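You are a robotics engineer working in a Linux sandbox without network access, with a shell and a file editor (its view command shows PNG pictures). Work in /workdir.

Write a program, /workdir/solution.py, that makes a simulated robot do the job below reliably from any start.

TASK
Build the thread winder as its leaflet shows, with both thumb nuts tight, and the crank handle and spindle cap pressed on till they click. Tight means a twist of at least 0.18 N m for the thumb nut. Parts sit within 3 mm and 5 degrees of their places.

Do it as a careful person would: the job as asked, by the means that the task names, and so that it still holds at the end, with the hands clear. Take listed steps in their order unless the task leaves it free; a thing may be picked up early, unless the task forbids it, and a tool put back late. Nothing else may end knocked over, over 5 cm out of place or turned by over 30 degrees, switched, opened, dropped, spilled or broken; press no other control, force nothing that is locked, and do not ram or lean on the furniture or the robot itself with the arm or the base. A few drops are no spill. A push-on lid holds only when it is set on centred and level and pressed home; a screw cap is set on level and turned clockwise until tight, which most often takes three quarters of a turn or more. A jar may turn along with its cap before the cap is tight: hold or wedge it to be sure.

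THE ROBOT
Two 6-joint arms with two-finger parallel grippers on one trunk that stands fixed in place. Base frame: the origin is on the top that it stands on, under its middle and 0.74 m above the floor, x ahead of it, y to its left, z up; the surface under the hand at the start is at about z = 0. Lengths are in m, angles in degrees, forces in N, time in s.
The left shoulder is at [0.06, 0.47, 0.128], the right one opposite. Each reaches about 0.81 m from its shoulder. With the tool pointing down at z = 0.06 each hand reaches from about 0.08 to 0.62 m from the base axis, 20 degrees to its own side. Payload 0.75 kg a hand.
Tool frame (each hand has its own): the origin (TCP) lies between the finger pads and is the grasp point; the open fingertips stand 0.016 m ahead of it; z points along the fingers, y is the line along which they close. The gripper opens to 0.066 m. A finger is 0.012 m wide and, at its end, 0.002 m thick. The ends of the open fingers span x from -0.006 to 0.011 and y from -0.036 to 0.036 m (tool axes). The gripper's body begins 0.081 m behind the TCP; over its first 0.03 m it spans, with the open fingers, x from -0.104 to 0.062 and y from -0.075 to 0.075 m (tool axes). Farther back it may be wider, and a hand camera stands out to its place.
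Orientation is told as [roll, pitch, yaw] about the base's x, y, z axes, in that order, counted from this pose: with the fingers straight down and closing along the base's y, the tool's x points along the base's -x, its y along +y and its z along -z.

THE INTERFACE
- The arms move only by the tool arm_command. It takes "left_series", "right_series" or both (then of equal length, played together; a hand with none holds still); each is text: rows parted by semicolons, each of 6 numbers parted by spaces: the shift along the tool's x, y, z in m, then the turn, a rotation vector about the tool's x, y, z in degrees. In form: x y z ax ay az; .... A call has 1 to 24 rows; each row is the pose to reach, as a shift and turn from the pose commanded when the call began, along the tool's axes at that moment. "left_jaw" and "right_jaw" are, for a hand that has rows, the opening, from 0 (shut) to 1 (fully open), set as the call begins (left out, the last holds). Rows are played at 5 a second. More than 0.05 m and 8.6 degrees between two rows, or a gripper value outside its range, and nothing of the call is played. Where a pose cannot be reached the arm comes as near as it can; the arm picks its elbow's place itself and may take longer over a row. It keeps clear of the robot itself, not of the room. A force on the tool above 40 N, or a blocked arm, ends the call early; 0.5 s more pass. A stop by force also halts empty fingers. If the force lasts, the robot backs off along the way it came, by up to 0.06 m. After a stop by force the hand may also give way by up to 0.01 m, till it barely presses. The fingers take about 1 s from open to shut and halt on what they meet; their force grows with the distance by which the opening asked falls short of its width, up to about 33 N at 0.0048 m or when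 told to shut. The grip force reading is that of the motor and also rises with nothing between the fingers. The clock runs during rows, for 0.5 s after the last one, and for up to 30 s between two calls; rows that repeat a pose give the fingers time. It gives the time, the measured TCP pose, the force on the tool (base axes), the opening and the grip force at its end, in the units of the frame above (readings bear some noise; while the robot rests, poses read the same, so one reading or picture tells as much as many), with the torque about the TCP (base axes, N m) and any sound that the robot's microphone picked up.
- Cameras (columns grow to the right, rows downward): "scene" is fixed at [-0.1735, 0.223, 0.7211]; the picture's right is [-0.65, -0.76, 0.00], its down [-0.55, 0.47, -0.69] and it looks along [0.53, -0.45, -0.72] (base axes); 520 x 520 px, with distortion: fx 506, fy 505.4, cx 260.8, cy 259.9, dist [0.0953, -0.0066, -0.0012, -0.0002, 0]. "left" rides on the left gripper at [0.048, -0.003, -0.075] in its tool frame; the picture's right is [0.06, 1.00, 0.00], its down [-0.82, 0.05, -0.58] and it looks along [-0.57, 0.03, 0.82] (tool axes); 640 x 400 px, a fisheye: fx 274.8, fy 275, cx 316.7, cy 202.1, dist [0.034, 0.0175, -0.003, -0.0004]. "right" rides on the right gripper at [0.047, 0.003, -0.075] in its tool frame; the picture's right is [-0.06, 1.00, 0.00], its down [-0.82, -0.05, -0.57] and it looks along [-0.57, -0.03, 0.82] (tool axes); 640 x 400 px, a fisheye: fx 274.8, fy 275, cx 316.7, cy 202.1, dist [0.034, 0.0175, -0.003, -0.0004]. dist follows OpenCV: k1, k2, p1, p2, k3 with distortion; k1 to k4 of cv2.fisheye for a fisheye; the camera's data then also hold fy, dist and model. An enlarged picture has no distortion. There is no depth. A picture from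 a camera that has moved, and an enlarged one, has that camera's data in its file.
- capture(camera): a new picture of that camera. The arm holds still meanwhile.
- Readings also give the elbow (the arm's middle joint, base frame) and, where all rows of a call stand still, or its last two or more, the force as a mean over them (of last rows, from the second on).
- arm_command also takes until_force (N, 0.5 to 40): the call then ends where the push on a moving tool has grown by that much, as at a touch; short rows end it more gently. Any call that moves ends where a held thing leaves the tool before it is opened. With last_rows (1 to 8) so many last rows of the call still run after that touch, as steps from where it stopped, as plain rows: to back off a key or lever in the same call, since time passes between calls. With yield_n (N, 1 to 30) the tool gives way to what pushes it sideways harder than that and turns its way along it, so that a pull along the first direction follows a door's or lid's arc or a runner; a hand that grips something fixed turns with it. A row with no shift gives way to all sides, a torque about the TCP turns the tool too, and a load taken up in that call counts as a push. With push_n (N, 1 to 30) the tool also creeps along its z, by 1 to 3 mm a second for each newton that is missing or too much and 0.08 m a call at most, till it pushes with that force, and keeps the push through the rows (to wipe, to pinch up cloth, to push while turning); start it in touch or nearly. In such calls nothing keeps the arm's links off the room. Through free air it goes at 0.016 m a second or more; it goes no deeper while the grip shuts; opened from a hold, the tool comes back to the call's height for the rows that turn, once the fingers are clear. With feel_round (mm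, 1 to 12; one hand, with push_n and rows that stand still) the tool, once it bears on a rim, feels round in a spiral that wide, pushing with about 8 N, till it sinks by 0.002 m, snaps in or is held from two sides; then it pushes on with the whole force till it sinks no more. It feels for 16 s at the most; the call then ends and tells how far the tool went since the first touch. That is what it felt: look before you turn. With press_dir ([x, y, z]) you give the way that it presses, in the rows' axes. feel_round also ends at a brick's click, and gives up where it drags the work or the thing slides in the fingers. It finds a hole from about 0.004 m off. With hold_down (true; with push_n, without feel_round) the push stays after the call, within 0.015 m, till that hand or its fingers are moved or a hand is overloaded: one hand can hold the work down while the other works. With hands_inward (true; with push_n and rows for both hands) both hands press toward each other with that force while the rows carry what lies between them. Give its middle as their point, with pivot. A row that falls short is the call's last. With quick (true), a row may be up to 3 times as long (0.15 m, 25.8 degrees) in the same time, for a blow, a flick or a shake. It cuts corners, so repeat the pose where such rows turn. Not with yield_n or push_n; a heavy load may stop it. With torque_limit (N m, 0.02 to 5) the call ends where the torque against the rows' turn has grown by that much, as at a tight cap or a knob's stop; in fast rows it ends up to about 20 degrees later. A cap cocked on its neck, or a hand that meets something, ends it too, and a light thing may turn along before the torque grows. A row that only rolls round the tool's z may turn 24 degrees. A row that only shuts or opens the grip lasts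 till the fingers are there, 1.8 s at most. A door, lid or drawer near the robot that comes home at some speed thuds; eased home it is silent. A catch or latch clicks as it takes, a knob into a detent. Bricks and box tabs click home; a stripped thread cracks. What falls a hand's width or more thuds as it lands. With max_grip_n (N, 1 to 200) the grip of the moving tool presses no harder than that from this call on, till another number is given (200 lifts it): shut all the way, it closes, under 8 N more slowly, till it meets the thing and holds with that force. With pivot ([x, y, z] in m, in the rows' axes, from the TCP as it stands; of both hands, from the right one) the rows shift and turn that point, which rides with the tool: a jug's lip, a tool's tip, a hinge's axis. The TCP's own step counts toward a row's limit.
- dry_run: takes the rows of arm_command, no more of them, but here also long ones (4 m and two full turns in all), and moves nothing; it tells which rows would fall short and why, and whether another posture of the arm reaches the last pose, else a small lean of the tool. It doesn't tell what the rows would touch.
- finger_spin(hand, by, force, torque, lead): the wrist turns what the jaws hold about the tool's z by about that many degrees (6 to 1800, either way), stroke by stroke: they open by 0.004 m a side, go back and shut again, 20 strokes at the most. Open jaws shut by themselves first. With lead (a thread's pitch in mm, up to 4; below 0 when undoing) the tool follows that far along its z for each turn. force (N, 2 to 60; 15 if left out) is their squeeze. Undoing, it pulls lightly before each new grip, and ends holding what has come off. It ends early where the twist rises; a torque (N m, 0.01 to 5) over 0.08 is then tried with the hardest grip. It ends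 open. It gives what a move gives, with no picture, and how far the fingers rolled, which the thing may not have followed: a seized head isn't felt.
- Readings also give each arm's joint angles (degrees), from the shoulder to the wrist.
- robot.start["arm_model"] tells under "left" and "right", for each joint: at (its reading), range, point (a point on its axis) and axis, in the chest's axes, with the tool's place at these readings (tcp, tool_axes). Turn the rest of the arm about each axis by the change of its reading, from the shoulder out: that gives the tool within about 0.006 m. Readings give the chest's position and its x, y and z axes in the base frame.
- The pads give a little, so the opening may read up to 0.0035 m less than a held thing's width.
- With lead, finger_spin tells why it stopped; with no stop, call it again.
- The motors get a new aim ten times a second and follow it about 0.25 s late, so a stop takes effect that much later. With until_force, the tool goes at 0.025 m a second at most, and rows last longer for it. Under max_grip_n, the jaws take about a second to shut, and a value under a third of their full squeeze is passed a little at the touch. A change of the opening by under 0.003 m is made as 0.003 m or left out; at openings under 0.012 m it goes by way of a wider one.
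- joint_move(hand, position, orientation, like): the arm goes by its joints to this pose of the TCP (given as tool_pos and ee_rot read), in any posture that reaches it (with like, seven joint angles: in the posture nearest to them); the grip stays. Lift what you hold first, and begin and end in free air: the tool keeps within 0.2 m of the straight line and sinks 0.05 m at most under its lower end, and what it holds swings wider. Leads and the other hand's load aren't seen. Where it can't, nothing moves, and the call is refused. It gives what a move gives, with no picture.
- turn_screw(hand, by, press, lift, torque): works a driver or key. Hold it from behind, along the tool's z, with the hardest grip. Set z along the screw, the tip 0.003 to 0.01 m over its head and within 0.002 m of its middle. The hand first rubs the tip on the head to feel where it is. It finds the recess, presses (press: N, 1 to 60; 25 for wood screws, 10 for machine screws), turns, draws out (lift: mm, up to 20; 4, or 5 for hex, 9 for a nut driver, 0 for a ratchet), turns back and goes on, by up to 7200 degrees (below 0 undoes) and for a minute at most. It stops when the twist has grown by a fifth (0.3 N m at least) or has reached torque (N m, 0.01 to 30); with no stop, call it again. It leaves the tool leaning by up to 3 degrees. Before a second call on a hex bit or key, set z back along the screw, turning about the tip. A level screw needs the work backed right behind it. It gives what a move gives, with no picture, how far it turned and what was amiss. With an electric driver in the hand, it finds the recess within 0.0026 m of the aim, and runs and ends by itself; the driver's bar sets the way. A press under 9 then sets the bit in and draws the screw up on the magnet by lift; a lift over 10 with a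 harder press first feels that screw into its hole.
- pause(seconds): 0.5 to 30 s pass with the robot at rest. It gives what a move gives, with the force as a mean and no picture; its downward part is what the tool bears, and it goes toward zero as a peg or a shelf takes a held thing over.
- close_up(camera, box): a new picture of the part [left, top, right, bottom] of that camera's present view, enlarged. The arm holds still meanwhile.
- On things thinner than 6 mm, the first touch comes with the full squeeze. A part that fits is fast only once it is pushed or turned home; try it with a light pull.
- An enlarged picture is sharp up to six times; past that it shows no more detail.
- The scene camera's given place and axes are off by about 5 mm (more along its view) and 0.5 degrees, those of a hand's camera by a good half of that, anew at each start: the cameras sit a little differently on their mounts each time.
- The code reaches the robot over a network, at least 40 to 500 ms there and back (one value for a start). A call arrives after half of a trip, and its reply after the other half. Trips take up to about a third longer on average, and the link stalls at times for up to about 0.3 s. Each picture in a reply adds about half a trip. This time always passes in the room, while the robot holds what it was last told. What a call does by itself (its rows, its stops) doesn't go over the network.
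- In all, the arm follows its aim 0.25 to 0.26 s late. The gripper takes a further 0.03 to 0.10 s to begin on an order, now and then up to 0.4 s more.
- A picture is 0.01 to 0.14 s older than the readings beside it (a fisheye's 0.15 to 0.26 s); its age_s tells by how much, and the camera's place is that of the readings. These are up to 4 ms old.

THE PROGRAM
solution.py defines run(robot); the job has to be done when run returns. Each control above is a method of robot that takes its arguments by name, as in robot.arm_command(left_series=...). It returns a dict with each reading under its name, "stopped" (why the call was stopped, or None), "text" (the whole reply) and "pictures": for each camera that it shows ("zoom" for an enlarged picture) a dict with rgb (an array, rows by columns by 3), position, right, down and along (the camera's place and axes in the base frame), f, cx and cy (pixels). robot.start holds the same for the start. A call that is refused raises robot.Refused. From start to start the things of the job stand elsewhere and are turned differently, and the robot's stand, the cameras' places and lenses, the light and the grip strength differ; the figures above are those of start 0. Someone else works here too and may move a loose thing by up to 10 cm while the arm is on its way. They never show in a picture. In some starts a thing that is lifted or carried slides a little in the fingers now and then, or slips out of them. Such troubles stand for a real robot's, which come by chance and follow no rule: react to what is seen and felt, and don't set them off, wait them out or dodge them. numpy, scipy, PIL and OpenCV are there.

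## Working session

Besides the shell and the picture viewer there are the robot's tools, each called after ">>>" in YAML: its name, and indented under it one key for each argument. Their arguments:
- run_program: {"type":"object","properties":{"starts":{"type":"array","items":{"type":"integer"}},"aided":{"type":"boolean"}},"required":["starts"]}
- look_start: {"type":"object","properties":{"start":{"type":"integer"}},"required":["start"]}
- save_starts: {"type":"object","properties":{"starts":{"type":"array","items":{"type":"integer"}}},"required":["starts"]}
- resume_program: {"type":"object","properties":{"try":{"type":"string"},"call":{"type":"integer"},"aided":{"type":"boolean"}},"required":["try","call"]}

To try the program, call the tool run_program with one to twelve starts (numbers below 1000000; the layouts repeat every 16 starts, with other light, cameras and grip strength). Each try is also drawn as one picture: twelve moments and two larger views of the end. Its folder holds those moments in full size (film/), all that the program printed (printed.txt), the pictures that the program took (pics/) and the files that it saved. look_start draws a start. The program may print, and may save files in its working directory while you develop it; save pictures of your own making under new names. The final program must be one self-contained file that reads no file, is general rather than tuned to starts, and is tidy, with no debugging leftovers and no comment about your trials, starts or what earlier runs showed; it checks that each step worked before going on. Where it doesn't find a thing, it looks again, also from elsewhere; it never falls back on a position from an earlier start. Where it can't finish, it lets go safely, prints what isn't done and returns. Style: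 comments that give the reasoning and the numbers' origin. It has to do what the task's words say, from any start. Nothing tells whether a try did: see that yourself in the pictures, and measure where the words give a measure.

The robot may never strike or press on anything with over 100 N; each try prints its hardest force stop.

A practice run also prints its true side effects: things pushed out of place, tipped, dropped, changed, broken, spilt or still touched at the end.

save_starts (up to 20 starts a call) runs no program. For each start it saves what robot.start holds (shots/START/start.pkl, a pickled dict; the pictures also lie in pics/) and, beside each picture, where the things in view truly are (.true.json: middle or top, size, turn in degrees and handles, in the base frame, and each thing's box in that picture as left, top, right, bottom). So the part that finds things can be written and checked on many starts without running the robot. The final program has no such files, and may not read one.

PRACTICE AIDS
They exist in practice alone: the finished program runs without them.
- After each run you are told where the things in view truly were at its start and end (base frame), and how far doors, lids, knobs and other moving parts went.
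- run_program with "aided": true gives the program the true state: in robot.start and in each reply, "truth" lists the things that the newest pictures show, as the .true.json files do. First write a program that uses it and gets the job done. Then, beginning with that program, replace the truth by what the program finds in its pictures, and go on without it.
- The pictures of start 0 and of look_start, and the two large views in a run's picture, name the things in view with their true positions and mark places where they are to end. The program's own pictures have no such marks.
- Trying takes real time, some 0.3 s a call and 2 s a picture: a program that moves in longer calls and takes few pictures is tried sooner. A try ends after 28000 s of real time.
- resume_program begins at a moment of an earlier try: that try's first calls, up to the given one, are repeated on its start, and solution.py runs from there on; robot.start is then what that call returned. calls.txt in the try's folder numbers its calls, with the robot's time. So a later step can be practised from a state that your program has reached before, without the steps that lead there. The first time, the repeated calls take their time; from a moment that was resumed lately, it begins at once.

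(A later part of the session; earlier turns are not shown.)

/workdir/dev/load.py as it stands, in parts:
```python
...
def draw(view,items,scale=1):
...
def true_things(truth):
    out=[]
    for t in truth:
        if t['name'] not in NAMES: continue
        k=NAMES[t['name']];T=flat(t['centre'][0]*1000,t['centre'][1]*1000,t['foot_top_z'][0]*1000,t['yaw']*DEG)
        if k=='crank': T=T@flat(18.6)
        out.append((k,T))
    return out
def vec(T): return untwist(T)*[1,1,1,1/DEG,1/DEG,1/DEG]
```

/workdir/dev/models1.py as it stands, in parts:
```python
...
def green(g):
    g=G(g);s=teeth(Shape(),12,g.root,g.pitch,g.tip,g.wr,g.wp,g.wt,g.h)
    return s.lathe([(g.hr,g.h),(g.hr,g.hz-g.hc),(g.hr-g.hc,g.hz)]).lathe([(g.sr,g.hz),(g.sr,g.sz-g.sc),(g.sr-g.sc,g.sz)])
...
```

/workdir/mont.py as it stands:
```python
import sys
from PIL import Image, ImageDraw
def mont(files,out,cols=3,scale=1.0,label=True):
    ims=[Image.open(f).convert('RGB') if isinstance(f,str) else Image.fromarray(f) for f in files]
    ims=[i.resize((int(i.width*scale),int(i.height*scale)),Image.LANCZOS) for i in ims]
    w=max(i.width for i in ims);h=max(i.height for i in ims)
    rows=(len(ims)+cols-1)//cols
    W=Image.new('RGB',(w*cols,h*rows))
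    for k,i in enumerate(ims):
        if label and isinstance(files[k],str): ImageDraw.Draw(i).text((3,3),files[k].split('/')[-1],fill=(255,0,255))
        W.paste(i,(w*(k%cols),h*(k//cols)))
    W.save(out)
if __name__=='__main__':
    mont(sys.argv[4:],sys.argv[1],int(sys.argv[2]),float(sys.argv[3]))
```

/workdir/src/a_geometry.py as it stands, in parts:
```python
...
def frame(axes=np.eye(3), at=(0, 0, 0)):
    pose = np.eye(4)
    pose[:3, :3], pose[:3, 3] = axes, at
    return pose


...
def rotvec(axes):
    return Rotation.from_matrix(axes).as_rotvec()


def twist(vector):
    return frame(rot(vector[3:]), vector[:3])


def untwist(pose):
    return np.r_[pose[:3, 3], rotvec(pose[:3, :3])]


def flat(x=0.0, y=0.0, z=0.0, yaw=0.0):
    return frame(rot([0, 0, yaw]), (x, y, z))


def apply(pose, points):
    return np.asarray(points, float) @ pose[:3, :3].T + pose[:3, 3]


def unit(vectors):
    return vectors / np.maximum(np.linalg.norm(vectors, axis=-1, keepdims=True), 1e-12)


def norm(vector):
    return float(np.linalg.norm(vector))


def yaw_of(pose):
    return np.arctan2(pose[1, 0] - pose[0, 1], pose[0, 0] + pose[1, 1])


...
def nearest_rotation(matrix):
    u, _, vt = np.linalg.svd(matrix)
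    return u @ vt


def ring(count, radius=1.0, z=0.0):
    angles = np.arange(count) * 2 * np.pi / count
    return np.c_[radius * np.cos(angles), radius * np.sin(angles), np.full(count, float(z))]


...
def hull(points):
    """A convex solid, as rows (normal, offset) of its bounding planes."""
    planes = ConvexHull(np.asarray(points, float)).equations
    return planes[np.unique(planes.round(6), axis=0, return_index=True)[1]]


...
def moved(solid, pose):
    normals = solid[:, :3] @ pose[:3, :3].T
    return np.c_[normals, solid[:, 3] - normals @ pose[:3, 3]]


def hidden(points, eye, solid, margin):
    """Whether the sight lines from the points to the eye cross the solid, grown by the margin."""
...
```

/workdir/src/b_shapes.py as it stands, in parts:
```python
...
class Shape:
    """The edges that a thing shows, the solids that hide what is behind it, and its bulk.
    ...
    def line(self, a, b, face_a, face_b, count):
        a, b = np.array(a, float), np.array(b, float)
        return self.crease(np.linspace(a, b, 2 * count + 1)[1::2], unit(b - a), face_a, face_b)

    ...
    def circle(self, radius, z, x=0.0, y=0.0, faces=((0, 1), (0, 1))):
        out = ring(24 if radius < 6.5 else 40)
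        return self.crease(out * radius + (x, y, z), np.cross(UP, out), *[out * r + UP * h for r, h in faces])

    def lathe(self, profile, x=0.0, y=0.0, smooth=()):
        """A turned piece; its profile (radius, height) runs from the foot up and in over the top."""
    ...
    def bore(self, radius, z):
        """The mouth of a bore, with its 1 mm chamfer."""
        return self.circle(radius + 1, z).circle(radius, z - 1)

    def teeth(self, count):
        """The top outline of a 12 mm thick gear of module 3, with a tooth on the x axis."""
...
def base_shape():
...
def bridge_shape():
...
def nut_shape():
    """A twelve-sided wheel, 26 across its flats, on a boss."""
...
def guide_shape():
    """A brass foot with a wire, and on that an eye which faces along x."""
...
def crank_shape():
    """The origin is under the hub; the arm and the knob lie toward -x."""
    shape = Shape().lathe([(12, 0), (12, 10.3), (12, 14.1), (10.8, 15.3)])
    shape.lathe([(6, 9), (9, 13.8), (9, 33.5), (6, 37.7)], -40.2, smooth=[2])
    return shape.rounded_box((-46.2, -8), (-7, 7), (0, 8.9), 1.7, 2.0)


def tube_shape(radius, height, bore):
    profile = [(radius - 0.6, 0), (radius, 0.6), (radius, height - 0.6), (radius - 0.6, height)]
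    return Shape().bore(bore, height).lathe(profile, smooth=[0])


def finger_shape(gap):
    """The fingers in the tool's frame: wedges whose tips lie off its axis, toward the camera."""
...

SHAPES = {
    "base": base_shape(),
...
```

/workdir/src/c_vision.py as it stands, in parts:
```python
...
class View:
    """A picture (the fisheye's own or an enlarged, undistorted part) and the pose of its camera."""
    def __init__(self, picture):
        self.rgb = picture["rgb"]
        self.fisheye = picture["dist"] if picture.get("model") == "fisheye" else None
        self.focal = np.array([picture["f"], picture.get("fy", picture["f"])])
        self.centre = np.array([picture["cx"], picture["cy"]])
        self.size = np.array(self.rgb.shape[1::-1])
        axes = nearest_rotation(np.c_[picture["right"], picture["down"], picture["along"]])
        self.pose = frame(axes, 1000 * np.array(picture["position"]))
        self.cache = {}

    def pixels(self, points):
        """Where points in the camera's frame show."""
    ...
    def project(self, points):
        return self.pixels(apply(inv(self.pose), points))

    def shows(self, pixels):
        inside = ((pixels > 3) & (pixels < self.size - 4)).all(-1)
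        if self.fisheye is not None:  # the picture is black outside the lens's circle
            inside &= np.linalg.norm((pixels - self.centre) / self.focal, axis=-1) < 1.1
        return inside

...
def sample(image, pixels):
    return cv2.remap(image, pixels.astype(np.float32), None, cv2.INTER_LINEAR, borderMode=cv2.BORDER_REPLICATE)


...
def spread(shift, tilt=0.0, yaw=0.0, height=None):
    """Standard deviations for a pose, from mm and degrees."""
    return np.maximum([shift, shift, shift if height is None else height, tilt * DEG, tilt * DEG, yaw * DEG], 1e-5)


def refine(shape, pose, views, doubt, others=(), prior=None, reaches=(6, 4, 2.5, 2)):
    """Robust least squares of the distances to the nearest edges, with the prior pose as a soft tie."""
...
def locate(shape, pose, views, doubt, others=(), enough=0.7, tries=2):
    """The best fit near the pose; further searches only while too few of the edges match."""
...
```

```bash
cd /workdir/src; cat > e_arm.py <<'E'
# ---------------------------------------------------------------- the arm

JOINTS = [0, 1, 3, 4, 5, 6]  # the third of the seven readings is no joint


class Kinematics:
    """The arm's joints as the start's model gives them."""

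    def __init__(self, start, side):
        model, chest = start["arm_model"][side], 1000 * np.array(start["chest position"])
        self.zero = DEG * np.array(model["at"])[JOINTS]
        self.limits = DEG * np.array(model["range"])[JOINTS].T
        self.axes = unit(np.array(model["axis"])[JOINTS])
        self.points = 1000 * np.array(model["point"])[JOINTS] + chest
        self.tool = frame(nearest_rotation(np.transpose(model["tool_axes"])), 1000 * np.array(model["tcp"]) + chest)

    def forward(self, joints):
        """The tool's pose and its Jacobian."""
        turn, shift, axes, points = np.eye(3), np.zeros(3), [], []
        for axis, point, angle in zip(self.axes, self.points, joints - self.zero):
            axes.append(turn @ axis)
            points.append(turn @ point + shift)
            turn = turn @ rot(axis * angle)
            shift = points[-1] - turn @ point
        pose = frame(turn, shift) @ self.tool
        return pose, np.c_[np.cross(axes, pose[:3, 3] - points), axes].T

    def solve(self, goal, joints):
        """The joint angles near the given ones that reach the goal, or None."""
        for _ in range(30):
            pose, jacobian = self.forward(joints)
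            error = np.r_[goal[:3, 3] - pose[:3, 3], rotvec(goal[:3, :3] @ pose[:3, :3].T)]
            if norm(error[:3]) < 0.002 and norm(error[3:]) < 1e-5:
                return joints
            step = np.linalg.solve(jacobian, error)
            joints = joints + step / max(1, abs(step).max() / 0.4)
        return None


class Calibration:
    """Joint offsets and the camera's mount, fitted so that all views of the base agree.

    The readings are off by degrees, but nearly all of that is one fixed offset in each joint.
    """

    def __init__(self, kinematics, mount):
        self.kinematics, self.offsets = kinematics, np.zeros(6)
        self.mount = self.finger_mount = mount
        self.bases, self.sightings = [], []

    def add(self, joints, camera, fit):
        """Takes in the base as fitted from this camera pose."""
        seen = inv(fit.pose) @ camera
        # A twist of the base is a twist of the camera about the base; the fit's edge points are
        # not independent, hence the factor; 0.3 mm and 0.08 degrees is the play in the arm.
        back = inv(seen)
        lever = np.kron(np.eye(2), back[:3, :3])
        lever[:3, 3:] = np.cross(back[:3, 3], back[:3, :3].T).T
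        doubt = 8 * lever @ np.linalg.inv(fit.information + np.diag(spread(30, 10, 10) ** -2)) @ lever.T
        weight = np.linalg.inv(doubt + np.diag(spread(0.3, 0.08, 0.08) ** 2))
        self.sightings.append((joints, seen, weight, len(self.bases) - 1))
        for _ in range(4):
            self.improve()

    def improve(self):
        # Ties to what is known beforehand: small offsets, the mount as seen at the fingers, and
        # a base that lies flat on the table.
        doubts = np.concatenate([np.full(6, 3 * DEG), spread(0.5, 0.3, 0.3)] + [spread(1e3, 0.05, 1e3, 0.5)] * len(self.bases))
        known = [self.offsets, untwist(inv(self.finger_mount) @ self.mount)]
        known += [untwist(inv(flat(b[0, 3], b[1, 3], 0, yaw_of(b))) @ b) for b in self.bases]
        normal, pull = np.diag(doubts ** -2), -np.concatenate(known) / doubts ** 2
        for joints, seen, weight, index in self.sightings:
            tool, jacobian = self.kinematics.forward(joints + self.offsets)
            camera, base = tool @ self.mount, self.bases[index]
            error = untwist(inv(camera) @ base @ seen)
            effect = np.zeros((6, len(doubts)))
            effect[:, :6] = carried(frame(at=tool[:3, 3]), camera) @ jacobian
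            effect[:, 6:12] = np.eye(6)
            effect[:, 12 + 6 * index:18 + 6 * index] = -carried(base, camera)
            trust = weight / (1 + error @ weight @ error / 20)
            normal += effect.T @ trust @ effect
            pull += effect.T @ trust @ error
        step = np.linalg.solve(normal, pull).reshape(-1, 6)
        self.offsets = self.offsets + step[0]
        self.mount = self.mount @ twist(step[1])
        self.bases = [base @ twist(change) for base, change in zip(self.bases, step[2:])]


def carried(source, target):
    """Turns a small twist of one frame into that of another frame which is fixed to it."""
    between = inv(target) @ source
    matrix = np.kron(np.eye(2), between[:3, :3])
    matrix[:3, 3:] = np.cross(between[:3, 3], between[:3, :3].T).T
    return matrix


E
python3 - <<'E'
s=open('/workdir/src/e_arm.py').read()
s=s.replace('''        # A twist of the base is a twist of the camera about the base; the fit's edge points are
        # not independent, hence the factor; 0.3 mm and 0.08 degrees is the play in the arm.
        back = inv(seen)
        lever = np.kron(np.eye(2), back[:3, :3])
        lever[:3, 3:] = np.cross(back[:3, 3], back[:3, :3].T).T
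''','''        # Neighbouring edge points err alike, hence the factor; 0.3 mm and 0.08 degrees is the arm's play.
        lever = carried(fit.pose, camera)
''')
open('/workdir/src/e_arm.py','w').write(s)
E
cd /workdir; cat > /tmp/t2.py <<'E'
exec(open('/workdir/dev/load.py').read())
def tool(r): return frame(Rotation.from_euler('xyz',r['right_ee_rot'],degrees=True).as_matrix()@DOWN,1000*np.array(r['right_tool_pos']))
DATA={}
for s in range(16,24):
    st,out=pickle.load(open(f'/workdir/runs/014_start{s}/out.pkl','rb'));K=Kinematics(st,'right');t0=time.time()
    M0=inv(tool(st))@View(st['pictures']['right']).pose;ms=[]
    for tag,r,pics in (out[5],out[8]):
        v=View(pics[1]);v.pose=M0;f=locate(finger_shape(r['right_finger_gap']*1000),np.eye(4),[v],spread(2.5,1,1));ms.append(inv(f.pose)@M0)
    cal=Calibration(K,ms[0]);things=true_things(st['truth']);B=things[0][1];cal.bases.append(B);sh=[]
    def views(i):
        tag,r,pics=out[i];q=K.solve(tool(r),DEG*np.array(r['right_joint angles'])[JOINTS]);T=K.forward(q+cal.offsets)[0];vs=[View(p) for p in pics]
        for v in vs: v.pose=T@cal.mount
        return q,vs,[moved(x,T) for x in finger_shape(r['right_finger_gap']*1000).solids]
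    for n,i in enumerate((0,6,4,5,7,1)):
        q,vs,fg=views(i);f=locate(SHAPES['base'],cal.bases[0],vs,spread(20,3,4) if n==0 else spread(6,2,2),fg,tries=4);d=vec(inv(cal.bases[0])@f.pose)
        cal.add(q,vs[0].pose,f);sh.append('%.2f/%.1f/%.1f'%(f.share,norm(d[:3]),norm(d[3:])))
    print(s,'fing diff',vec(inv(ms[0])@ms[1]),'mount',vec(inv(ms[0])@cal.mount),'off',cal.offsets/DEG,*sh,'%.1fs'%(time.time()-t0))
    res=np.array([vec(inv(K.forward(j+cal.offsets)[0]@cal.mount)@cal.bases[0]@seen) for j,seen,w,i in cal.sightings]);print('    rms',np.sqrt((res**2).mean(0)),'base',vec(inv(B)@cal.bases[0]))
    DATA[s]=dict(views=[views(i)[1:] for i in range(8)],things=things,base=cal.bases[0],shoulder=K.points[0],off=cal.offsets)
for d in DATA.values():
    for vs,fg in d['views']:
        for v in vs: v.cache={}
pickle.dump(DATA,open('/workdir/dev/survey.pkl','wb'))
E
python3 /tmp/t2.py
```

```text
16 fing diff [-0.68  0.18 -0.38  0.08  0.37 -0.06] mount [ 0.05  1.28  0.62 -0.    0.2   0.1 ] off [ 0.    0.63 -0.81 -3.97  0.01 -1.29] 0.75/21.8/4.3 0.78/1.1/0.4 0.78/3.1/0.2 0.78/1.7/0.6 0.79/1.2/0.4 0.80/3.6/0.6 1.3s
    rms [0.74 1.29 1.05 0.31 0.21 0.13] base [ 3.21  8.85 -0.07  0.01  0.01 -1.7 ]
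17 fing diff [-0.17  0.39 -1.4   0.04  0.08  0.08] mount [-0.2   0.97  0.61 -0.11  0.25  0.21] off [-0.    0.15 -0.35  5.95  0.4  -3.3 ] 0.76/32.8/6.8 0.76/2.0/0.7 0.77/3.0/0.4 0.76/1.4/0.4 0.74/1.0/0.5 0.80/5.9/0.2 1.1s
    rms [0.98 1.14 1.18 0.26 0.22 0.09] base [-12.82  -9.33  -0.06  -0.01   0.     1.82]
18 fing diff [-0.72  0.48 -1.04  0.16  0.39 -0.03] mount [ 0.02  1.19  0.53 -0.07  0.25  0.14] off [-0.01  0.39 -0.13 -1.96 -1.11 -2.9 ] 0.84/13.5/3.6 0.81/2.3/1.0 0.84/2.5/0.5 0.81/0.8/0.5 0.83/1.8/0.2 0.83/5.9/0.3 1.3s
    rms [0.89 1.68 1.74 0.36 0.22 0.11] base [ 3.84  5.47 -0.11 -0.01  0.02 -0.17]
19 fing diff [-0.75  0.13 -0.33  0.03  0.42 -0.05] mount [ 0.06  1.24  0.65 -0.04  0.16  0.09] off [-0.    0.3  -0.39 -1.44  0.42 -0.5 ] 0.71/9.4/1.6 0.76/0.9/0.7 0.76/3.4/0.4 0.78/0.8/0.6 0.71/0.4/0.5 0.79/6.4/0.7 1.4s
    rms [0.86 2.09 1.3  0.36 0.23 0.13] base [ 1.45  1.46 -0.12 -0.    0.01 -0.74]
20 fing diff [ 0.04  0.31 -0.99  0.05 -0.06  0.11] mount [-0.04  1.15  0.69 -0.03  0.24  0.21] off [ 0.    0.44 -0.85  2.74  0.27  0.94] 0.76/15.0/3.3 0.76/0.6/0.7 0.76/3.7/0.1 0.79/0.9/0.6 0.76/0.8/0.3 0.79/3.7/0.2 1.4s
    rms [0.25 1.29 0.69 0.29 0.06 0.06] base [-7.59 -2.37 -0.1   0.01  0.    0.93]
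21 fing diff [-0.69  0.62 -1.64  0.16  0.43 -0.02] mount [-0.07  1.08  0.58 -0.04  0.25  0.12] off [ 0.    0.28 -0.74  3.11  3.34 -3.78] 0.78/19.2/5.9 0.78/2.6/1.0 0.75/3.9/0.1 0.79/1.1/0.6 0.74/0.5/0.3 0.80/2.8/0.7 1.5s
    rms [0.56 1.96 0.39 0.38 0.15 0.09] base [ -6.52 -13.68  -0.08   0.02  -0.01   1.01]
22 fing diff [-0.64  0.16  0.14  0.12  0.36 -0.03] mount [-0.13  1.34  0.52 -0.03  0.22  0.19] off [-0.01  0.37 -0.16 -1.75  1.39 -1.94] 0.79/13.4/3.1 0.79/1.1/0.8 0.81/2.7/0.4 0.83/1.0/0.7 0.74/1.1/0.4 0.82/4.3/0.2 1.8s
    rms [0.73 1.07 0.69 0.2  0.17 0.12] base [ 2.26 -3.24 -0.22 -0.01  0.02 -0.89]
23 fing diff [-0.94  0.42 -0.94  0.15  0.52 -0.09] mount [0.17 1.2  0.8  0.04 0.14 0.03] off [-0.    0.6  -1.   -1.78 -0.78 -0.96] 0.79/11.0/2.5 0.74/2.9/0.6 0.79/3.3/0.3 0.81/1.8/0.6 0.79/0.6/0.4 0.80/3.8/0.3 1.8s
    rms [0.88 1.54 0.53 0.35 0.16 0.08] base [ 3.55  8.36  0.05  0.01 -0.01 -1.06]
```

```bash
cd /workdir; cat > /tmp/t3.py <<'E'
exec(open('/workdir/dev/load.py').read())
D=pickle.load(open('/workdir/dev/survey.pkl','rb'))
for s in (17,18,19):
  for i in (0,5):
    (a,z),fg=D[s]['views'][i]
    u,v=np.meshgrid(np.arange(640),np.arange(640));X=np.dstack([(u-z.centre[0])/z.focal[0],(v-z.centre[1])/z.focal[1],np.ones_like(u)])*100
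    w=sample(a.rgb,a.pixels(X)).astype(np.float32).mean(2);g=cv2.GaussianBlur(z.rgb.astype(np.float32).mean(2),(0,0),1.2)
    out=[]
    for y,x in ((20,20),(20,380),(200,200),(380,20),(380,380)):
        M=np.eye(2,3,dtype=np.float32)
        try: cv2.findTransformECC(g[y:y+240,x:x+240].copy(),w[y:y+240,x:x+240].copy(),M,cv2.MOTION_TRANSLATION);out.append(M[:,2]*a.focal[0]/z.focal[0])
        except Exception as e: out.append(None)
    print(s,i,z.focal,z.centre,a.centre,*out)
# colours
for name,pts in dict(red=[(20,0,12),(-20,0,12),(0,20,12),(0,-20,12)]).items(): pass
SP={'base':(30,16),'red gear':(22,12),'white gear':(13,12),'green gear':(12.5,12),'bridge':(14,7.8),'sleeve':(6,17),'core':(10,62),'thread guide':(7,22),'tension disc':(10,8.5),'spool':(15.5,88),'thumb nut':(8,13),'crank':(6,15),'cap':(5,15)}
col={}
for s,d in D.items():
    G=d['base']@inv(d['things'][0][1])
    for vs,fg in d['views'][:3]:
        v=vs[1];img=v.rgb.astype(np.float32)
        P=np.array([(x,y,0) for x in range(100,480,10) for y in range(-520,80,10)],float);uv=v.project(P);ok=v.shows(uv)
        for h in fg: ok&=~hidden(P,v.pose[:3,3],h,2)
        tab=np.median(sample(img,uv[ok][None])[0],0);col.setdefault('table',[]).append(np.r_[tab,np.log(tab/tab)])
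        for k,T in d['things']:
            f=locate(SHAPES[k],G@T,[v],spread(4,0,5,0.5),fg,tries=1) if k!='base' else Fit(d['base'],1)
            if f.share<0.6: continue
            P=apply(f.pose,ring(16,*SP[k]));uv=v.project(P);ok=v.shows(uv)
            for h in fg: ok&=~hidden(P,v.pose[:3,3],h,2)
            if ok.sum()<12: continue
            c=np.median(sample(img,uv[ok][None])[0],0);col.setdefault(k,[]).append(np.r_[c,np.log((c+8)/(tab+8))])
for k,c in col.items():
    c=np.array(c);L=c[:,3:];f=np.c_[L[:,0]-L[:,1],L[:,2]-L[:,1],L.mean(1)];A=np.log(c[:,:3]+8);a=np.c_[A[:,0]-A[:,1],A[:,2]-A[:,1]]
    print('%-13s %2d'%(k,len(c)),c[:,:3].mean(0).round(),'rel',f.mean(0),f.std(0),f.min(0),f.max(0),'abs',a.mean(0),a.std(0))
E
python3 /tmp/t3.py
```

```text
17 0 [350.9 350.9] [311.9 278.2] [316.7 202.1] [-0.49 -0.35] [-0.15 -0.35] [-0.28 -0.37] [-0.46 -0.35] [-0.24 -0.36]
17 5 [573.2 573.2] [310.5 269.9] [316.7 202.1] [-0.53 -0.39] [-0.31 -0.33] [-0.39 -0.43] [-0.52 -0.24] [-0.61 -0.5 ]
18 0 [350.9 350.9] [311.9 278.2] [316.7 202.1] [-0.53 -0.34] [-0.14 -0.32] [-0.32 -0.37] [-0.58 -0.3 ] [-0.31 -0.37]
18 5 [573.2 573.2] [310.5 269.9] [316.7 202.1] [-0.53 -0.38] [-0.4  -0.47] [-0.41 -0.3 ] [-0.52 -0.26] [-0.44 -0.43]
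19 0 [350.9 350.9] [311.9 278.2] [316.7 202.1] [-0.48 -0.25] [-0.07 -0.34] [-0.33 -0.35] [-0.46 -0.31] [-0.18 -0.3 ]
19 5 [573.2 573.2] [310.5 269.9] [316.7 202.1] [-0.52 -0.26] [-0.29 -0.39] [-0.31 -0.31] [-0.51 -0.27] [-0.37 -0.34]
table         24 [161. 148. 128.] rel [0. 0. 0.] [0. 0. 0.] [0. 0. 0.] [0. 0. 0.] abs [ 0.08 -0.14] [0.05 0.04]
base          24 [111. 142. 160.] rel [-0.31  0.25 -0.06] [0.03 0.02 0.05] [-0.39  0.21 -0.14] [-0.25  0.3   0.05] abs [-0.23  0.11] [0.04 0.03]
bridge         8 [209. 215. 220.] rel [-0.11  0.15  0.37] [0.03 0.02 0.1 ] [-0.15  0.12  0.12] [-0.05  0.18  0.47] abs [-0.03  0.02] [0.03 0.02]
core           9 [239. 207.  80.] rel [ 0.07 -0.79  0.1 ] [0.07 0.23 0.08] [-0.07 -1.16 -0.08] [ 0.15 -0.32  0.23] abs [ 0.14 -0.93] [0.06 0.22]
tension disc  22 [181. 187. 189.] rel [-0.11  0.15  0.23] [0.03 0.04 0.12] [-0.15  0.03 -0.06] [0.02 0.2  0.41] abs [-0.03  0.01] [0.03 0.04]
thumb nut     24 [161. 130.  53.] rel [ 0.12 -0.68 -0.32] [0.05 0.02 0.12] [ 0.07 -0.72 -0.64] [ 0.24 -0.64 -0.13] abs [ 0.2  -0.81] [0.04 0.03]
cap           12 [ 80. 152. 102.] rel [-0.67 -0.23 -0.27] [0.07 0.04 0.07] [-0.77 -0.32 -0.42] [-0.56 -0.15 -0.12] abs [-0.6  -0.38] [0.08 0.05]
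thread guide   8 [132. 106.  49.] rel [ 0.14 -0.56 -0.46] [0.03 0.15 0.08] [ 0.08 -0.84 -0.62] [ 0.19 -0.35 -0.36] abs [ 0.21 -0.71] [0.04 0.17]
spool          6 [ 63. 140. 131.] rel [-0.82  0.09 -0.26] [0.04 0.01 0.05] [-0.88  0.08 -0.34] [-0.77  0.12 -0.21] abs [-0.74 -0.07] [0.04 0.03]
crank         11 [62. 66. 68.] rel [-0.13  0.18 -0.71] [0.03 0.02 0.09] [-0.18  0.15 -0.85] [-0.09  0.23 -0.56] abs [-0.05  0.03] [0.03 0.02]
white gear     9 [238. 239. 236.] rel [-0.1   0.13  0.48] [0.04 0.03 0.04] [-0.15  0.06  0.42] [-0.01  0.16  0.55] abs [-0.01 -0.02] [0.03 0.02]
green gear     7 [ 54. 102.  65.] rel [-0.66 -0.26 -0.67] [0.04 0.03 0.1 ] [-0.75 -0.32 -0.91] [-0.61 -0.23 -0.56] abs [-0.57 -0.41] [0.04 0.03]
sleeve        17 [68. 68. 67.] rel [-0.1   0.13 -0.73] [0.04 0.03 0.1 ] [-0.16  0.05 -0.98] [ 0.01  0.18 -0.56] abs [-0.01 -0.01] [0.03 0.03]
red gear      11 [188.  78.  85.] rel [ 0.75  0.21 -0.31] [0.07 0.02 0.07] [ 0.66  0.19 -0.39] [ 0.9   0.25 -0.17] abs [0.83 0.08] [0.07 0.04]
```

```bash
cd /workdir; python3 - <<'E'
s=open('/workdir/src/c_vision.py').read()
s=s.replace('''        self.centre = np.array([picture["cx"], picture["cy"]])
''','''        # Laid over an enlarged picture, the fisheye's own lies 0.37 pixels up and to the left.
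        self.centre = np.array([picture["cx"], picture["cy"]]) - (0 if self.fisheye is None else 0.37)
''')
open('/workdir/src/c_vision.py','w').write(s)
E
python3 /tmp/t2.py | grep rms; cat > /tmp/t4.py <<'E'
exec(open('/workdir/dev/load.py').read())
D=pickle.load(open('/workdir/dev/survey.pkl','rb'))
ims=[]
for s in range(16,24):
    d=D[s];G=d['base']@inv(d['things'][0][1])
    X,Y=np.meshgrid(np.arange(440,640,1.),np.arange(-520,120,1.));P=apply(G,np.dstack([X,Y,0*X]));acc=np.zeros(X.shape+(3,),np.uint8)
    for i in (0,1,2):
        vs,fg=d['views'][i];v=vs[1];uv=v.project(P);ok=v.shows(uv).ravel()
        for h in fg: ok&=~hidden(P.reshape(-1,3),v.pose[:3,3],h,2)
        ok=ok.reshape(X.shape);acc[ok]=sample(v.rgb,uv)[ok]
    acc[:,60::50]=(255,0,0);acc[20::100,::3]=(255,0,0);ims.append(acc)
mont(ims,'/tmp/a.png',cols=8)
E
python3 /tmp/t4.py
```

```text
    rms [0.92 1.33 1.26 0.32 0.24 0.15] base [ 3.43  8.82 -0.11  0.01  0.01 -1.72]
    rms [1.15 1.02 1.16 0.25 0.25 0.16] base [-12.94  -9.02  -0.14  -0.02   0.01   1.82]
    rms [1.41 1.53 2.4  0.31 0.34 0.18] base [ 3.44  6.21 -0.18 -0.02  0.03 -0.09]
    rms [0.77 2.1  1.59 0.37 0.22 0.15] base [ 1.53  1.58 -0.17 -0.    0.02 -0.77]
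    rms [0.29 1.3  0.7  0.3  0.06 0.07] base [-7.41 -2.39 -0.12  0.01  0.    0.91]
    rms [0.46 1.75 0.46 0.35 0.12 0.08] base [ -6.47 -13.55  -0.11   0.01  -0.     1.02]
    rms [0.79 1.06 0.88 0.21 0.17 0.13] base [ 2.45 -3.31 -0.26 -0.01  0.02 -0.92]
    rms [0.88 1.57 0.83 0.37 0.17 0.09] base [ 3.32  8.56  0.02  0.01 -0.   -1.05]
```

View /tmp/a.png

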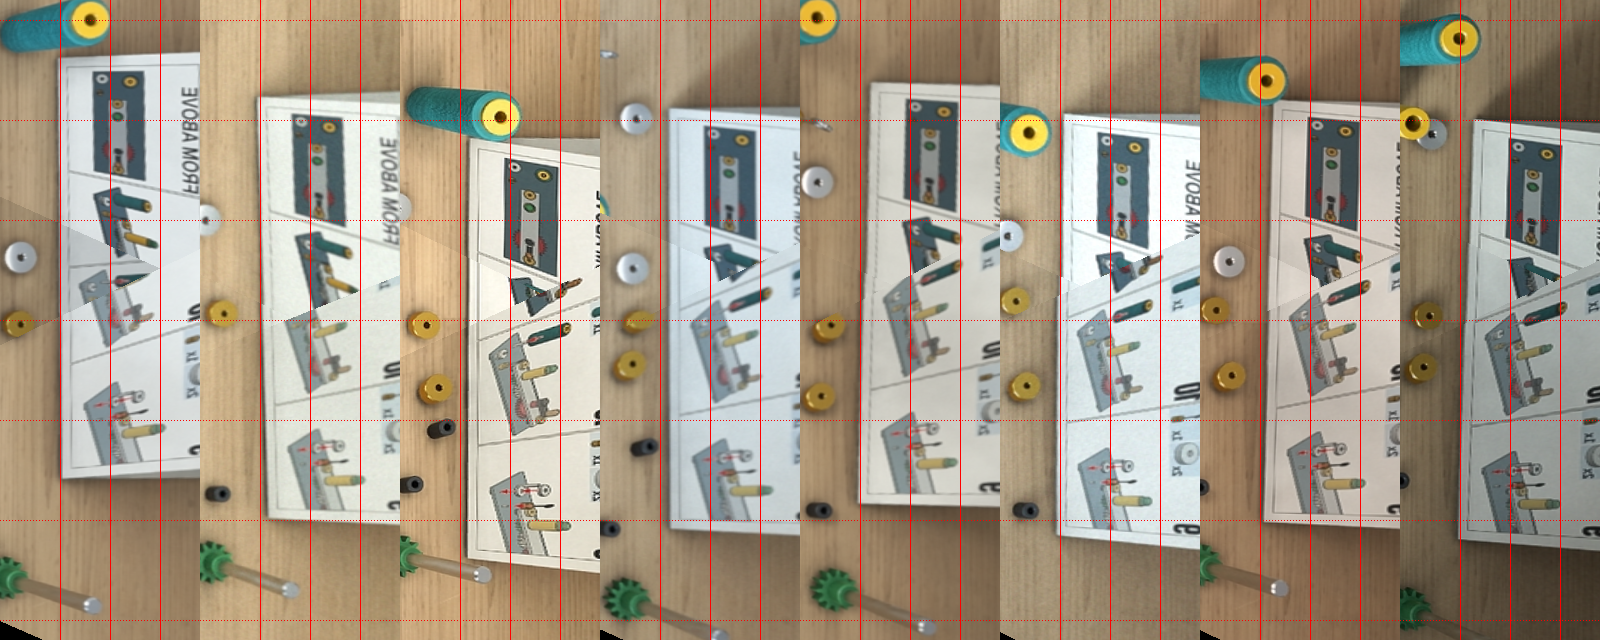

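```bash
cd /workdir; cat > /tmp/t4.py <<'E'
exec(open('/workdir/dev/load.py').read())
D=pickle.load(open('/workdir/dev/survey.pkl','rb'))
def leaf(L=297):
    s=Shape();n=(0,0,1)
    for a,b in (((0,-210,0),(0,210,0)),((0,-210,0),(L,-210,0)),((0,210,0),(L,210,0)),((L,-210,0),(L,210,0))): s.line(a,b,n,n,60)
    return s
ims=[]
for s,x,y in ((16,501,-253),(17,503,-212),(18,509,-172),(19,510,-202),(21,500,-195)):
    d=D[s];G=d['base']@inv(d['things'][0][1]);best=None
    for ang in (45,50,55,60,65,70):
        T=G@flat(x,y,2)@frame(rot([0,-ang*DEG,0]));vs=[d['views'][i][0][0] for i in (0,1,2,3)];fg=sum([d['views'][i][1] for i in (0,1,2,3)],[])
        f=locate(leaf(),T,vs[3:],spread(3,2.5,1),d['views'][3][1],tries=1)
        f=refine(leaf(),f.pose,vs,spread(3,2.5,1),fg)
        if best is None or f.share>best.share: best=f
    print(s,round(best.share,2),vec(inv(G)@best.pose));ims.append(draw(vs[3],[(leaf(),best.pose)]))
mont(ims[:3],'/tmp/a.png',cols=3)
E
python3 /tmp/t4.py
```

```text
16 0.86 [ 496.97 -252.34    2.61   -0.47  -63.76   -0.54]
17 0.94 [ 502.84 -212.13   -0.77    0.8   -63.12   -1.27]
18 0.99 [ 504.85 -173.38    4.      0.52  -62.4     0.39]
19 0.95 [ 507.17 -202.57    1.74    0.14  -63.87   -0.02]
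21 0.86 [ 498.48 -196.07   -0.06    3.09  -70.26    0.92]
```

View /tmp/a.png

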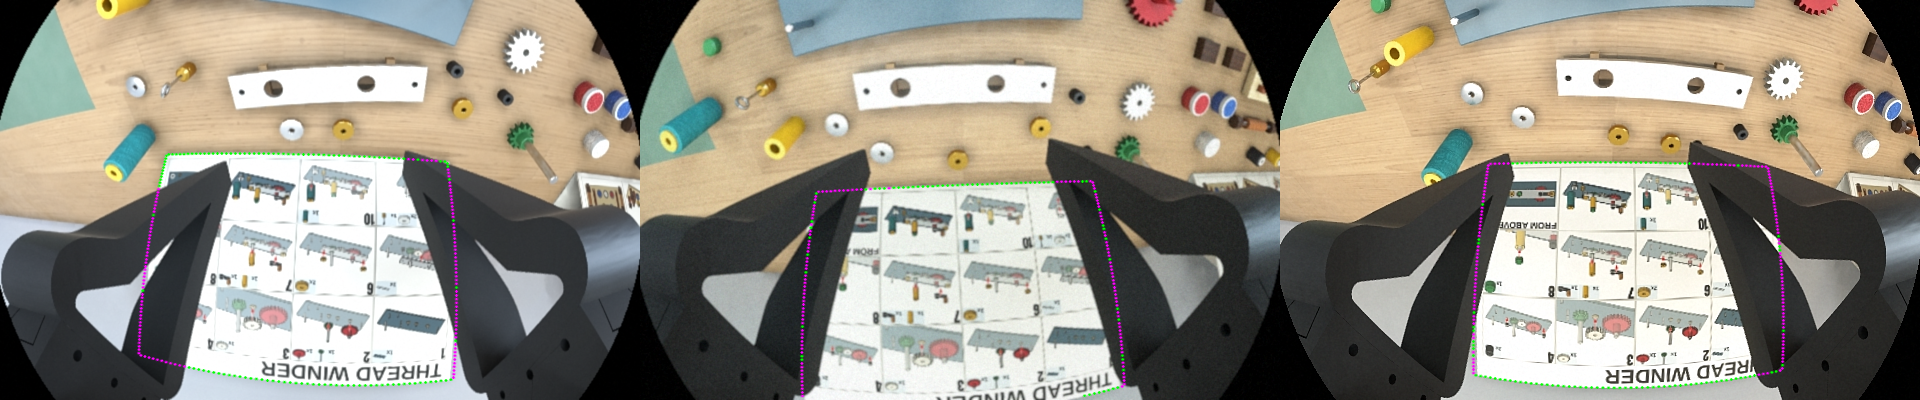

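```bash
cd /workdir/src; python3 - <<'E'
s=open('b_shapes.py').read()
a=s.index('SHAPES = {')
s=s[:a]+'''def leaflet_shape():
    """An A3 card that stands on its long edge and leans back, toward +x, at 64 degrees."""
    shape, slope = Shape(), np.array([np.cos(64 * DEG), 0, np.sin(64 * DEG)])
    face, left = np.cross(slope, (0, 1, 0)), np.array([0, 210, 0])
    shape.line(-left, left, face, face, 60)
    for corner in (left, -left):
        shape.line(corner, corner + 90 * slope, face, face, 15)
    sheet = [k * left + s * slope for k in np.linspace(-1, 1, 36) for s in np.arange(0, 298, 11)]
    shape.bulk = np.c_[sheet, np.zeros(len(sheet))]
    shape.solids.append(hull([k * left + p for k in (-1, 1) for p in (0 * slope, 297 * slope, (260, 0, 0))]))
    return shape


class Kind:
    """What is known of one kind of thing.

    patch: colour, height, half length and half width of its top face (a disc has no length).
    period: the turn, in degrees, after which it looks the same; 0 if it is round.
    grip: its width between the fingers, and how high above its underside the fingertips end.
    across: the turn between the directions, from its y on, along which it can be gripped; 0 for any.
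    lies: how high above the table it lies while it is loose.
    """

    def __init__(self, name, shape, patch, period=0, grip=(0, 0), across=0, count=1, lies=0):
        self.name, self.shape, self.patch, self.count, self.lies = name, shape, patch, count, lies
        self.period, self.across = period * DEG, across * DEG
        self.width, self.tips = grip
        self.height = shape.bulk[:, 2].max()


# Large and distinct things come first: once found, they explain what might be taken for a small one.
KINDS = {kind.name: kind for kind in (
    Kind("base", base_shape(), ("blue", 16, 155, 60), 360),
    Kind("leaflet", leaflet_shape(), ("pale", 0, 210, 0), 360),
    Kind("bridge", bridge_shape(), ("pale", 8, 109, 21), 360, (42, 0.5), 180, lies=10),
    Kind("red gear", Shape().teeth(24).lathe([(9.45, 12), (9.45, 39.8), (8.25, 41)])
         .lathe([(6, 41), (6, 50.8), (4.8, 52)]), ("red", 12, 0, 36), 15, (18.9, 22)),
    Kind("white gear", Shape().circle(4.3, 12).teeth(16), ("pale", 12, 0, 24), 22.5, (52.8, 3), 22.5),
    Kind("green gear", Shape().teeth(12).lathe([(10.45, 12), (10.45, 26)])
         .lathe([(6, 26), (6, 97.8), (4.8, 99)]), ("green", 12, 0, 18), 30, (12, 33)),
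    Kind("spool", Shape().lathe([(17, 4), (18.6, 6), (18.6, 87.8)], smooth=[0]).bore(4.35, 92)
         .lathe([(12.7, 87.8), (12.7, 92)]), ("yellow", 92, 0, 12.7), 0, (37.2, 55)),
    Kind("core", tube_shape(13.4, 62, 6.3), ("yellow", 62, 0, 13.4), 0, (26.8, 32)),
    Kind("crank", crank_shape(), ("black", 15, 0, 12), 360, (24, 3), 180),
    Kind("cap", Shape().lathe([(10.95, 0), (10.95, 9), (10.95, 12), (8, 15)]), ("green", 12, 0, 11), 0, (21.9, 3)),
    Kind("thumb nut", nut_shape(), ("yellow", 13, 0, 13), 30, (26, 3), 30, count=2),
    Kind("thread guide", guide_shape(), ("yellow", 20, 0, 9), 180, (17.8, 6)),
    Kind("tension disc", Shape().bore(3.3, 9).lathe([(14.95, 0), (14.95, 8), (4.3, 9)], smooth=[2]),
         ("pale", 8, 0, 15), 0, (29.9, 2), count=2),
    Kind("sleeve", tube_shape(7.95, 17.1, 3.25), ("black", 17, 0, 8), 0, (15.9, 5), count=2))}


class Thing:
    def __init__(self, kind, pose):
        self.kind, self.pose, self.fitted = kind, pose, False

    def solids(self):
        return [moved(solid, self.pose) for solid in self.kind.shape.solids]

    def bulk(self):
        return np.c_[apply(self.pose, self.kind.shape.bulk[:, :3]), self.kind.shape.bulk[:, 3]]


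'''
open('b_shapes.py','w').write(s)
E
cat > d_finder.py <<'E'
# ---------------------------------------------------------------- finding things

CELL = 2.0  # of the top view in which colour patches are sought
TABLE = np.dstack(np.meshgrid(np.arange(-20, 640, CELL), np.arange(-720, 260, CELL), indexing="ij"))


def colours(view):
    """Masks by colour, from the logarithms of red and blue over green.

    The wood has about (0.2, -0.3), grey things (0, 0); the light shifts these by up to 0.1.
    """
    if "colours" not in view.cache:
        light = np.log(cv2.GaussianBlur(view.rgb.astype(np.float32), (0, 0), 0.7) + 8)
        red, blue, bright = light[..., 0] - light[..., 1], light[..., 2] - light[..., 1], light.mean(2)
        wood = (red > 0.05) & (red < 0.4) & (blue < -0.13) & (blue > -0.5)
        level, warmth = [np.median(x[wood]) if wood.any() else usual for x, usual in ((bright, 5), (red - blue, 0.5))]
        grey = (red > -0.17) & (red < 0.25) & (red - blue < warmth - 0.27)
        view.cache["colours"] = {
            "blue": (red < -0.12) & (blue > 0.02), "red": (red > 0.5) & (blue > -0.2),
            "green": (red < -0.35) & (blue < -0.2), "yellow": (blue < -0.52) & (red < 0.38) & (red > -0.1),
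            "pale": grey & (bright > level - 0.15), "black": (red - blue < warmth - 0.2) & (bright < level - 0.4)}
    return view.cache["colours"]


def top_view(view, colour, height, others):
    """The plane at that height from above: 1 where it has the colour, -1 where not, 0 where unseen."""
    if "free" not in view.cache:
        view.cache["free"] = np.ones(view.rgb.shape[:2], np.float32)
        coarse = np.dstack(np.meshgrid(*[np.arange(0, n, 4) + 1.5 for n in view.size])).reshape(-1, 2)
        rays = unit(np.c_[(coarse - view.centre) / view.focal, np.ones(len(coarse))])
        far = apply(view.pose, 150 * rays)
        free = ~np.any([hidden(far, view.pose[:3, 3], solid, 1.0) for solid in others], axis=0)
        view.cache["free"] = cv2.resize(free.reshape(view.size[1] // 4, -1).astype(np.float32), tuple(view.size))
    pixels = view.project(np.dstack([TABLE, np.full(TABLE.shape[:2], height)]))
    return sample((2 * colours(view)[colour] - 1).astype(np.float32) * view.cache["free"], pixels) * view.shows(pixels)


def patches(kind, view, fingers, least=0.45):
    """Poses where the view shows a patch like the kind's top face, with another colour round it; best first."""
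    colour, height, length, width = kind.patch
    plane = top_view(view, colour, height + kind.lies, fingers)
    extent = int((np.hypot(length, width) + 10) / CELL)
    grid = CELL * np.dstack(np.meshgrid(*[np.arange(-extent, extent + 1)] * 2, indexing="ij"))
    yaws = np.arange(0, 2 * np.pi if width == 0 else np.pi, min(0.12, 7 / length)) if length else [0.0]
    if width == 0:  # the leaflet faces the robot, so its foot runs across
        yaws = np.pi / 2 + np.arange(-0.5, 0.5, 0.025)
    scores = []
    for yaw in yaws:
        along, aside = np.moveaxis(grid @ rot([0, 0, yaw])[:2, :2], 2, 0)
        out = np.maximum(abs(along) - length, abs(aside) - width) if length else np.hypot(along, aside) - width
        face, rim = out < -0.5, (out > 2) & (out < 8)
        if width == 0:
            face, rim = [(abs(along) < length) & (abs(aside - middle) < 5) for middle in (-5, 7)]
        scores.append(cv2.filter2D(plane, -1, (face / face.sum() - rim / rim.sum()) / 2, borderType=cv2.BORDER_CONSTANT))
    turn, score = np.argmax(scores, axis=0), np.max(scores, axis=0)
    peaks = np.argwhere((score > least) & (score == cv2.dilate(score, np.ones((9, 9)))))
    found = [(score[i, j], flat(*TABLE[i, j], kind.lies, yaws[turn[i, j]] - (np.pi / 2 if width == 0 else 0)))
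             for i, j in peaks]
    return sorted(found, key=lambda f: -f[0])


def identify(kind, pose, views, others, shift=2.5, tilt=0.3):
    """Fits the kind near a patch; the patch tells nothing of a turn, or only of half a turn."""
    long = kind.patch[2] > 0
    if long:
        turns, yaw = [0] if kind.name == "leaflet" else [0, np.pi], 3
    else:
        count = int(np.ceil(kind.period / (45 * DEG))) or 1
        turns, yaw = np.arange(count) * kind.period / count, kind.period / count / DEG / 2
    doubt = spread(2 * shift if long else shift, tilt, yaw, 0.6 * shift)
    fits = [locate(kind.shape, pose @ flat(yaw=turn), views, doubt, others, tries=1 + long) for turn in turns]
    return max(fits, key=lambda fit: fit.share)


E
cd /workdir; sed -i "s/SHAPES\['base'\]/KINDS['base'].shape/" /tmp/t2.py; cat > /tmp/t5.py <<'E'
exec(open('/workdir/dev/load.py').read())
D=pickle.load(open('/workdir/dev/survey.pkl','rb'))
stat={}
for s,d in D.items():
    G=d['base']@inv(d['things'][0][1]);t0=time.time();truth=[(k,G@T) for k,T in d['things']]+[('leaflet',G@flat(505,-210))]
    for name,kind in KINDS.items():
        hits=set()
        for i,(vs,fg) in enumerate(d['views'][:3]):
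            v=vs[1];t1=time.time()
            for sc,T in patches(kind,v,fg,0.3)[:5]:
                f=identify(kind,T,[v],fg)
                dist=[(norm((f.pose-Tt)[:2,3]),n,k) for n,(k,Tt) in enumerate(truth)];e,n,k=min(x for x in dist if x[2]==name)
                ok=e<(50 if name=='leaflet' else 10);stat.setdefault(name,[]).append((ok,sc,f.share,f.count,min(dist)[2] if min(dist)[0]<40 else '-',s,i,e))
                if ok: hits.add(n)
        if len(hits)<kind.count: print('miss',s,name)
    print(s,'%.1fs'%(time.time()-t0))
for k,L in stat.items():
    print(k);print('   T',' '.join('%.2f/%.2f'%x[1:3] for x in sorted(L,key=lambda x:x[1]+x[2]) if x[0])[:130],'maxerr %.1f'%max(x[7] for x in L if x[0]))
    print('   F',' '.join('%.2f/%.2f(%s)'%(x[1],x[2],x[4]) for x in sorted(L,key=lambda x:-x[1]-x[2]) if not x[0])[:150])
E
python3 /tmp/t5.py
```

```text
miss 16 red gear
16 17.0s
miss 17 spool
17 16.1s
18 16.5s
19 19.0s
20 18.3s
21 20.4s
miss 22 red gear
22 21.6s
23 18.8s
base
   T 0.48/0.36 0.37/0.82 0.45/0.75 0.42/0.79 0.46/0.75 0.52/0.77 0.55/0.76 0.45/0.87 0.48/0.84 0.49/0.86 0.56/0.78 0.55/0.79 0.60/0.80  maxerr 3.8
   F 0.49/0.39(-) 0.31/0.51(-) 0.36/0.41(-) 0.31/0.44(-) 0.34/0.36(-) 0.35/0.35(-) 0.33/0.33(-) 0.31/0.33(-) 0.30/0.33(-) 0.31/0.32(-) 0.31/0.31(-) 0.32/0.
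leaflet
   T 0.34/0.56 0.34/0.57 0.34/0.58 0.34/0.58 0.34/0.58 0.40/0.64 0.40/0.65 0.51/0.58 0.40/0.70 0.41/0.80 0.51/0.73 0.41/1.00 0.47/1.00  maxerr 46.4
   F 0.85/0.92(-) 0.53/0.97(-) 0.53/0.97(-) 0.53/0.97(-) 0.50/0.97(-) 0.50/0.94(bridge) 0.55/0.88(-) 0.54/0.89(-) 0.39/1.00(-) 0.48/0.90(bridge) 0.50/0.88(
bridge
   T 0.33/0.62 0.32/0.86 0.47/0.84 0.43/0.99 0.68/0.75 0.77/0.82 0.82/0.79 0.90/0.72 0.67/1.00 0.90/0.77 0.83/0.90 0.87/0.95 maxerr 1.7
   F 0.63/0.65(-) 0.61/0.61(-) 0.59/0.60(-) 0.64/0.53(-) 0.64/0.53(-) 0.63/0.52(-) 0.63/0.52(leaflet) 0.62/0.52(-) 0.60/0.53(leaflet) 0.67/0.45(-) 0.67/0.4
white gear
   T 0.56/1.00 0.70/0.99 0.91/0.93 0.87/0.97 0.85/0.99 0.88/0.98 0.90/0.98 0.88/1.00 0.90/0.98 0.93/0.97 maxerr 4.0
   F 0.74/0.33(-) 0.73/0.34(-) 0.73/0.34(-) 0.74/0.31(-) 0.73/0.31(-) 0.73/0.31(-) 0.71/0.31(-) 0.65/0.36(-) 0.64/0.34(-) 0.65/0.33(-) 0.54/0.42(-) 0.63/0.
green gear
   T 0.53/0.93 0.89/0.81 0.93/0.78 0.93/0.79 0.88/0.86 0.91/0.84 0.86/0.90 0.91/0.87 maxerr 5.0
   F 0.53/0.52(cap) 0.53/0.50(cap) 0.53/0.49(cap) 0.53/0.48(cap) 0.53/0.47(cap) 0.47/0.47(cap) 0.47/0.46(cap) 0.47/0.46(cap) 0.47/0.43(cap) 0.37/0.53(cap) 
spool
   T 0.46/0.63 0.74/0.74 0.97/0.71 0.91/0.77 0.99/0.69 0.98/0.75 0.96/0.81 1.00/0.90 maxerr 4.8
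   F 0.89/0.44(core) 0.87/0.45(core) 0.94/0.37(core) 0.95/0.26(core) 0.76/0.43(core) 0.71/0.45(-) 0.71/0.43(core) 0.72/0.42(core) 0.73/0.41(-) 0.77/0.36(co
core
   T 0.35/0.78 0.64/0.77 0.70/0.71 0.92/0.56 0.75/0.75 0.75/0.76 0.70/0.86 0.91/0.68 0.89/0.71 0.90/0.70 maxerr 3.1
   F 0.95/0.41(spool) 0.79/0.51(thumb nut) 0.98/0.32(spool) 0.97/0.32(spool) 0.94/0.35(spool) 0.80/0.49(thumb nut) 0.97/0.30(spool) 0.92/0.34(spool) 0.74/0
crank
   T 0.78/0.69 0.67/0.82 0.81/0.77 0.80/0.78 0.87/0.74 0.86/0.76 0.85/0.79 0.85/0.84 0.86/0.85 0.84/0.87 0.91/0.86 maxerr 3.2
   F 0.82/0.51(cap) 0.69/0.54(-) 0.68/0.48(green gear) 0.64/0.52(-) 0.65/0.50(-) 0.65/0.50(-) 0.67/0.46(-) 0.63/0.50(-) 0.58/0.53(-) 0.60/0.51(-) 0.60/0.50
cap
   T 0.44/0.49 0.53/0.71 0.90/0.76 0.87/0.80 0.91/0.79 0.91/0.88 0.92/0.87 0.92/0.87 0.88/0.96 0.95/0.91 0.97/0.89 0.94/0.94 0.95/0.95  maxerr 5.5
   F 0.72/0.52(green gear) 0.61/0.56(green gear) 0.60/0.56(green gear) 0.54/0.60(green gear) 0.63/0.49(green gear) 0.55/0.56(green gear) 0.53/0.57(green ge
thumb nut
   T 0.60/0.75 0.85/0.78 0.92/0.79 0.93/0.78 0.94/0.76 0.96/0.76 0.97/0.77 0.92/0.83 0.88/0.88 0.95/0.82 0.97/0.81 0.94/0.84 0.96/0.83  maxerr 3.2
   F 0.71/0.59(core) 0.73/0.52(core) 0.72/0.50(core) 0.69/0.51(core) 0.66/0.49(thread guide) 0.72/0.43(core) 0.60/0.54(thread guide) 0.72/0.38(core) 0.66/0
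thread guide
   T 0.63/0.73 0.65/0.74 0.84/0.70 0.71/0.83 0.69/0.88 0.82/0.80 0.85/0.78 0.87/0.77 maxerr 4.0
   F 0.63/0.52(base) 0.55/0.59(base) 0.66/0.48(thumb nut) 0.50/0.64(base) 0.69/0.44(thumb nut) 0.70/0.43(thumb nut) 0.67/0.44(core) 0.71/0.40(thumb nut) 0.
tension disc
   T 0.50/0.64 0.64/0.61 0.58/0.78 0.60/0.78 0.60/0.79 0.78/0.64 0.79/0.66 0.86/0.66 0.88/0.67 0.93/0.65 0.81/0.79 0.86/0.74 0.94/0.70  maxerr 3.6
   F 0.54/0.50(-) 0.49/0.49(-) 0.50/0.47(-) 0.50/0.45(-) 0.51/0.44(-) 0.49/0.44(-) 0.47/0.46(white gear) 0.49/0.44(-) 0.47/0.45(-) 0.52/0.40(-) 0.49/0.43(-
sleeve
   T 0.77/0.65 0.86/0.66 0.84/0.72 0.90/0.66 0.89/0.75 0.87/0.78 0.90/0.80 0.85/0.86 0.91/0.81 0.88/0.84 0.94/0.80 0.92/0.83 0.90/0.86  maxerr 3.2
   F 0.84/0.58(-) 0.80/0.54(-) 0.82/0.52(-) 0.82/0.52(-) 0.81/0.52(-) 0.83/0.49(-) 0.76/0.55(-) 0.80/0.51(-) 0.76/0.53(-) 0.80/0.46(-) 0.83/0.42(-) 0.82/0.
red gear
   T 0.51/0.96 0.75/0.84 0.91/0.70 0.87/0.76 0.89/0.76 0.85/0.82 0.89/0.78 0.89/0.79 0.89/0.83 0.92/0.83 0.90/0.87 0.85/0.93 maxerr 3.4
   F 
```

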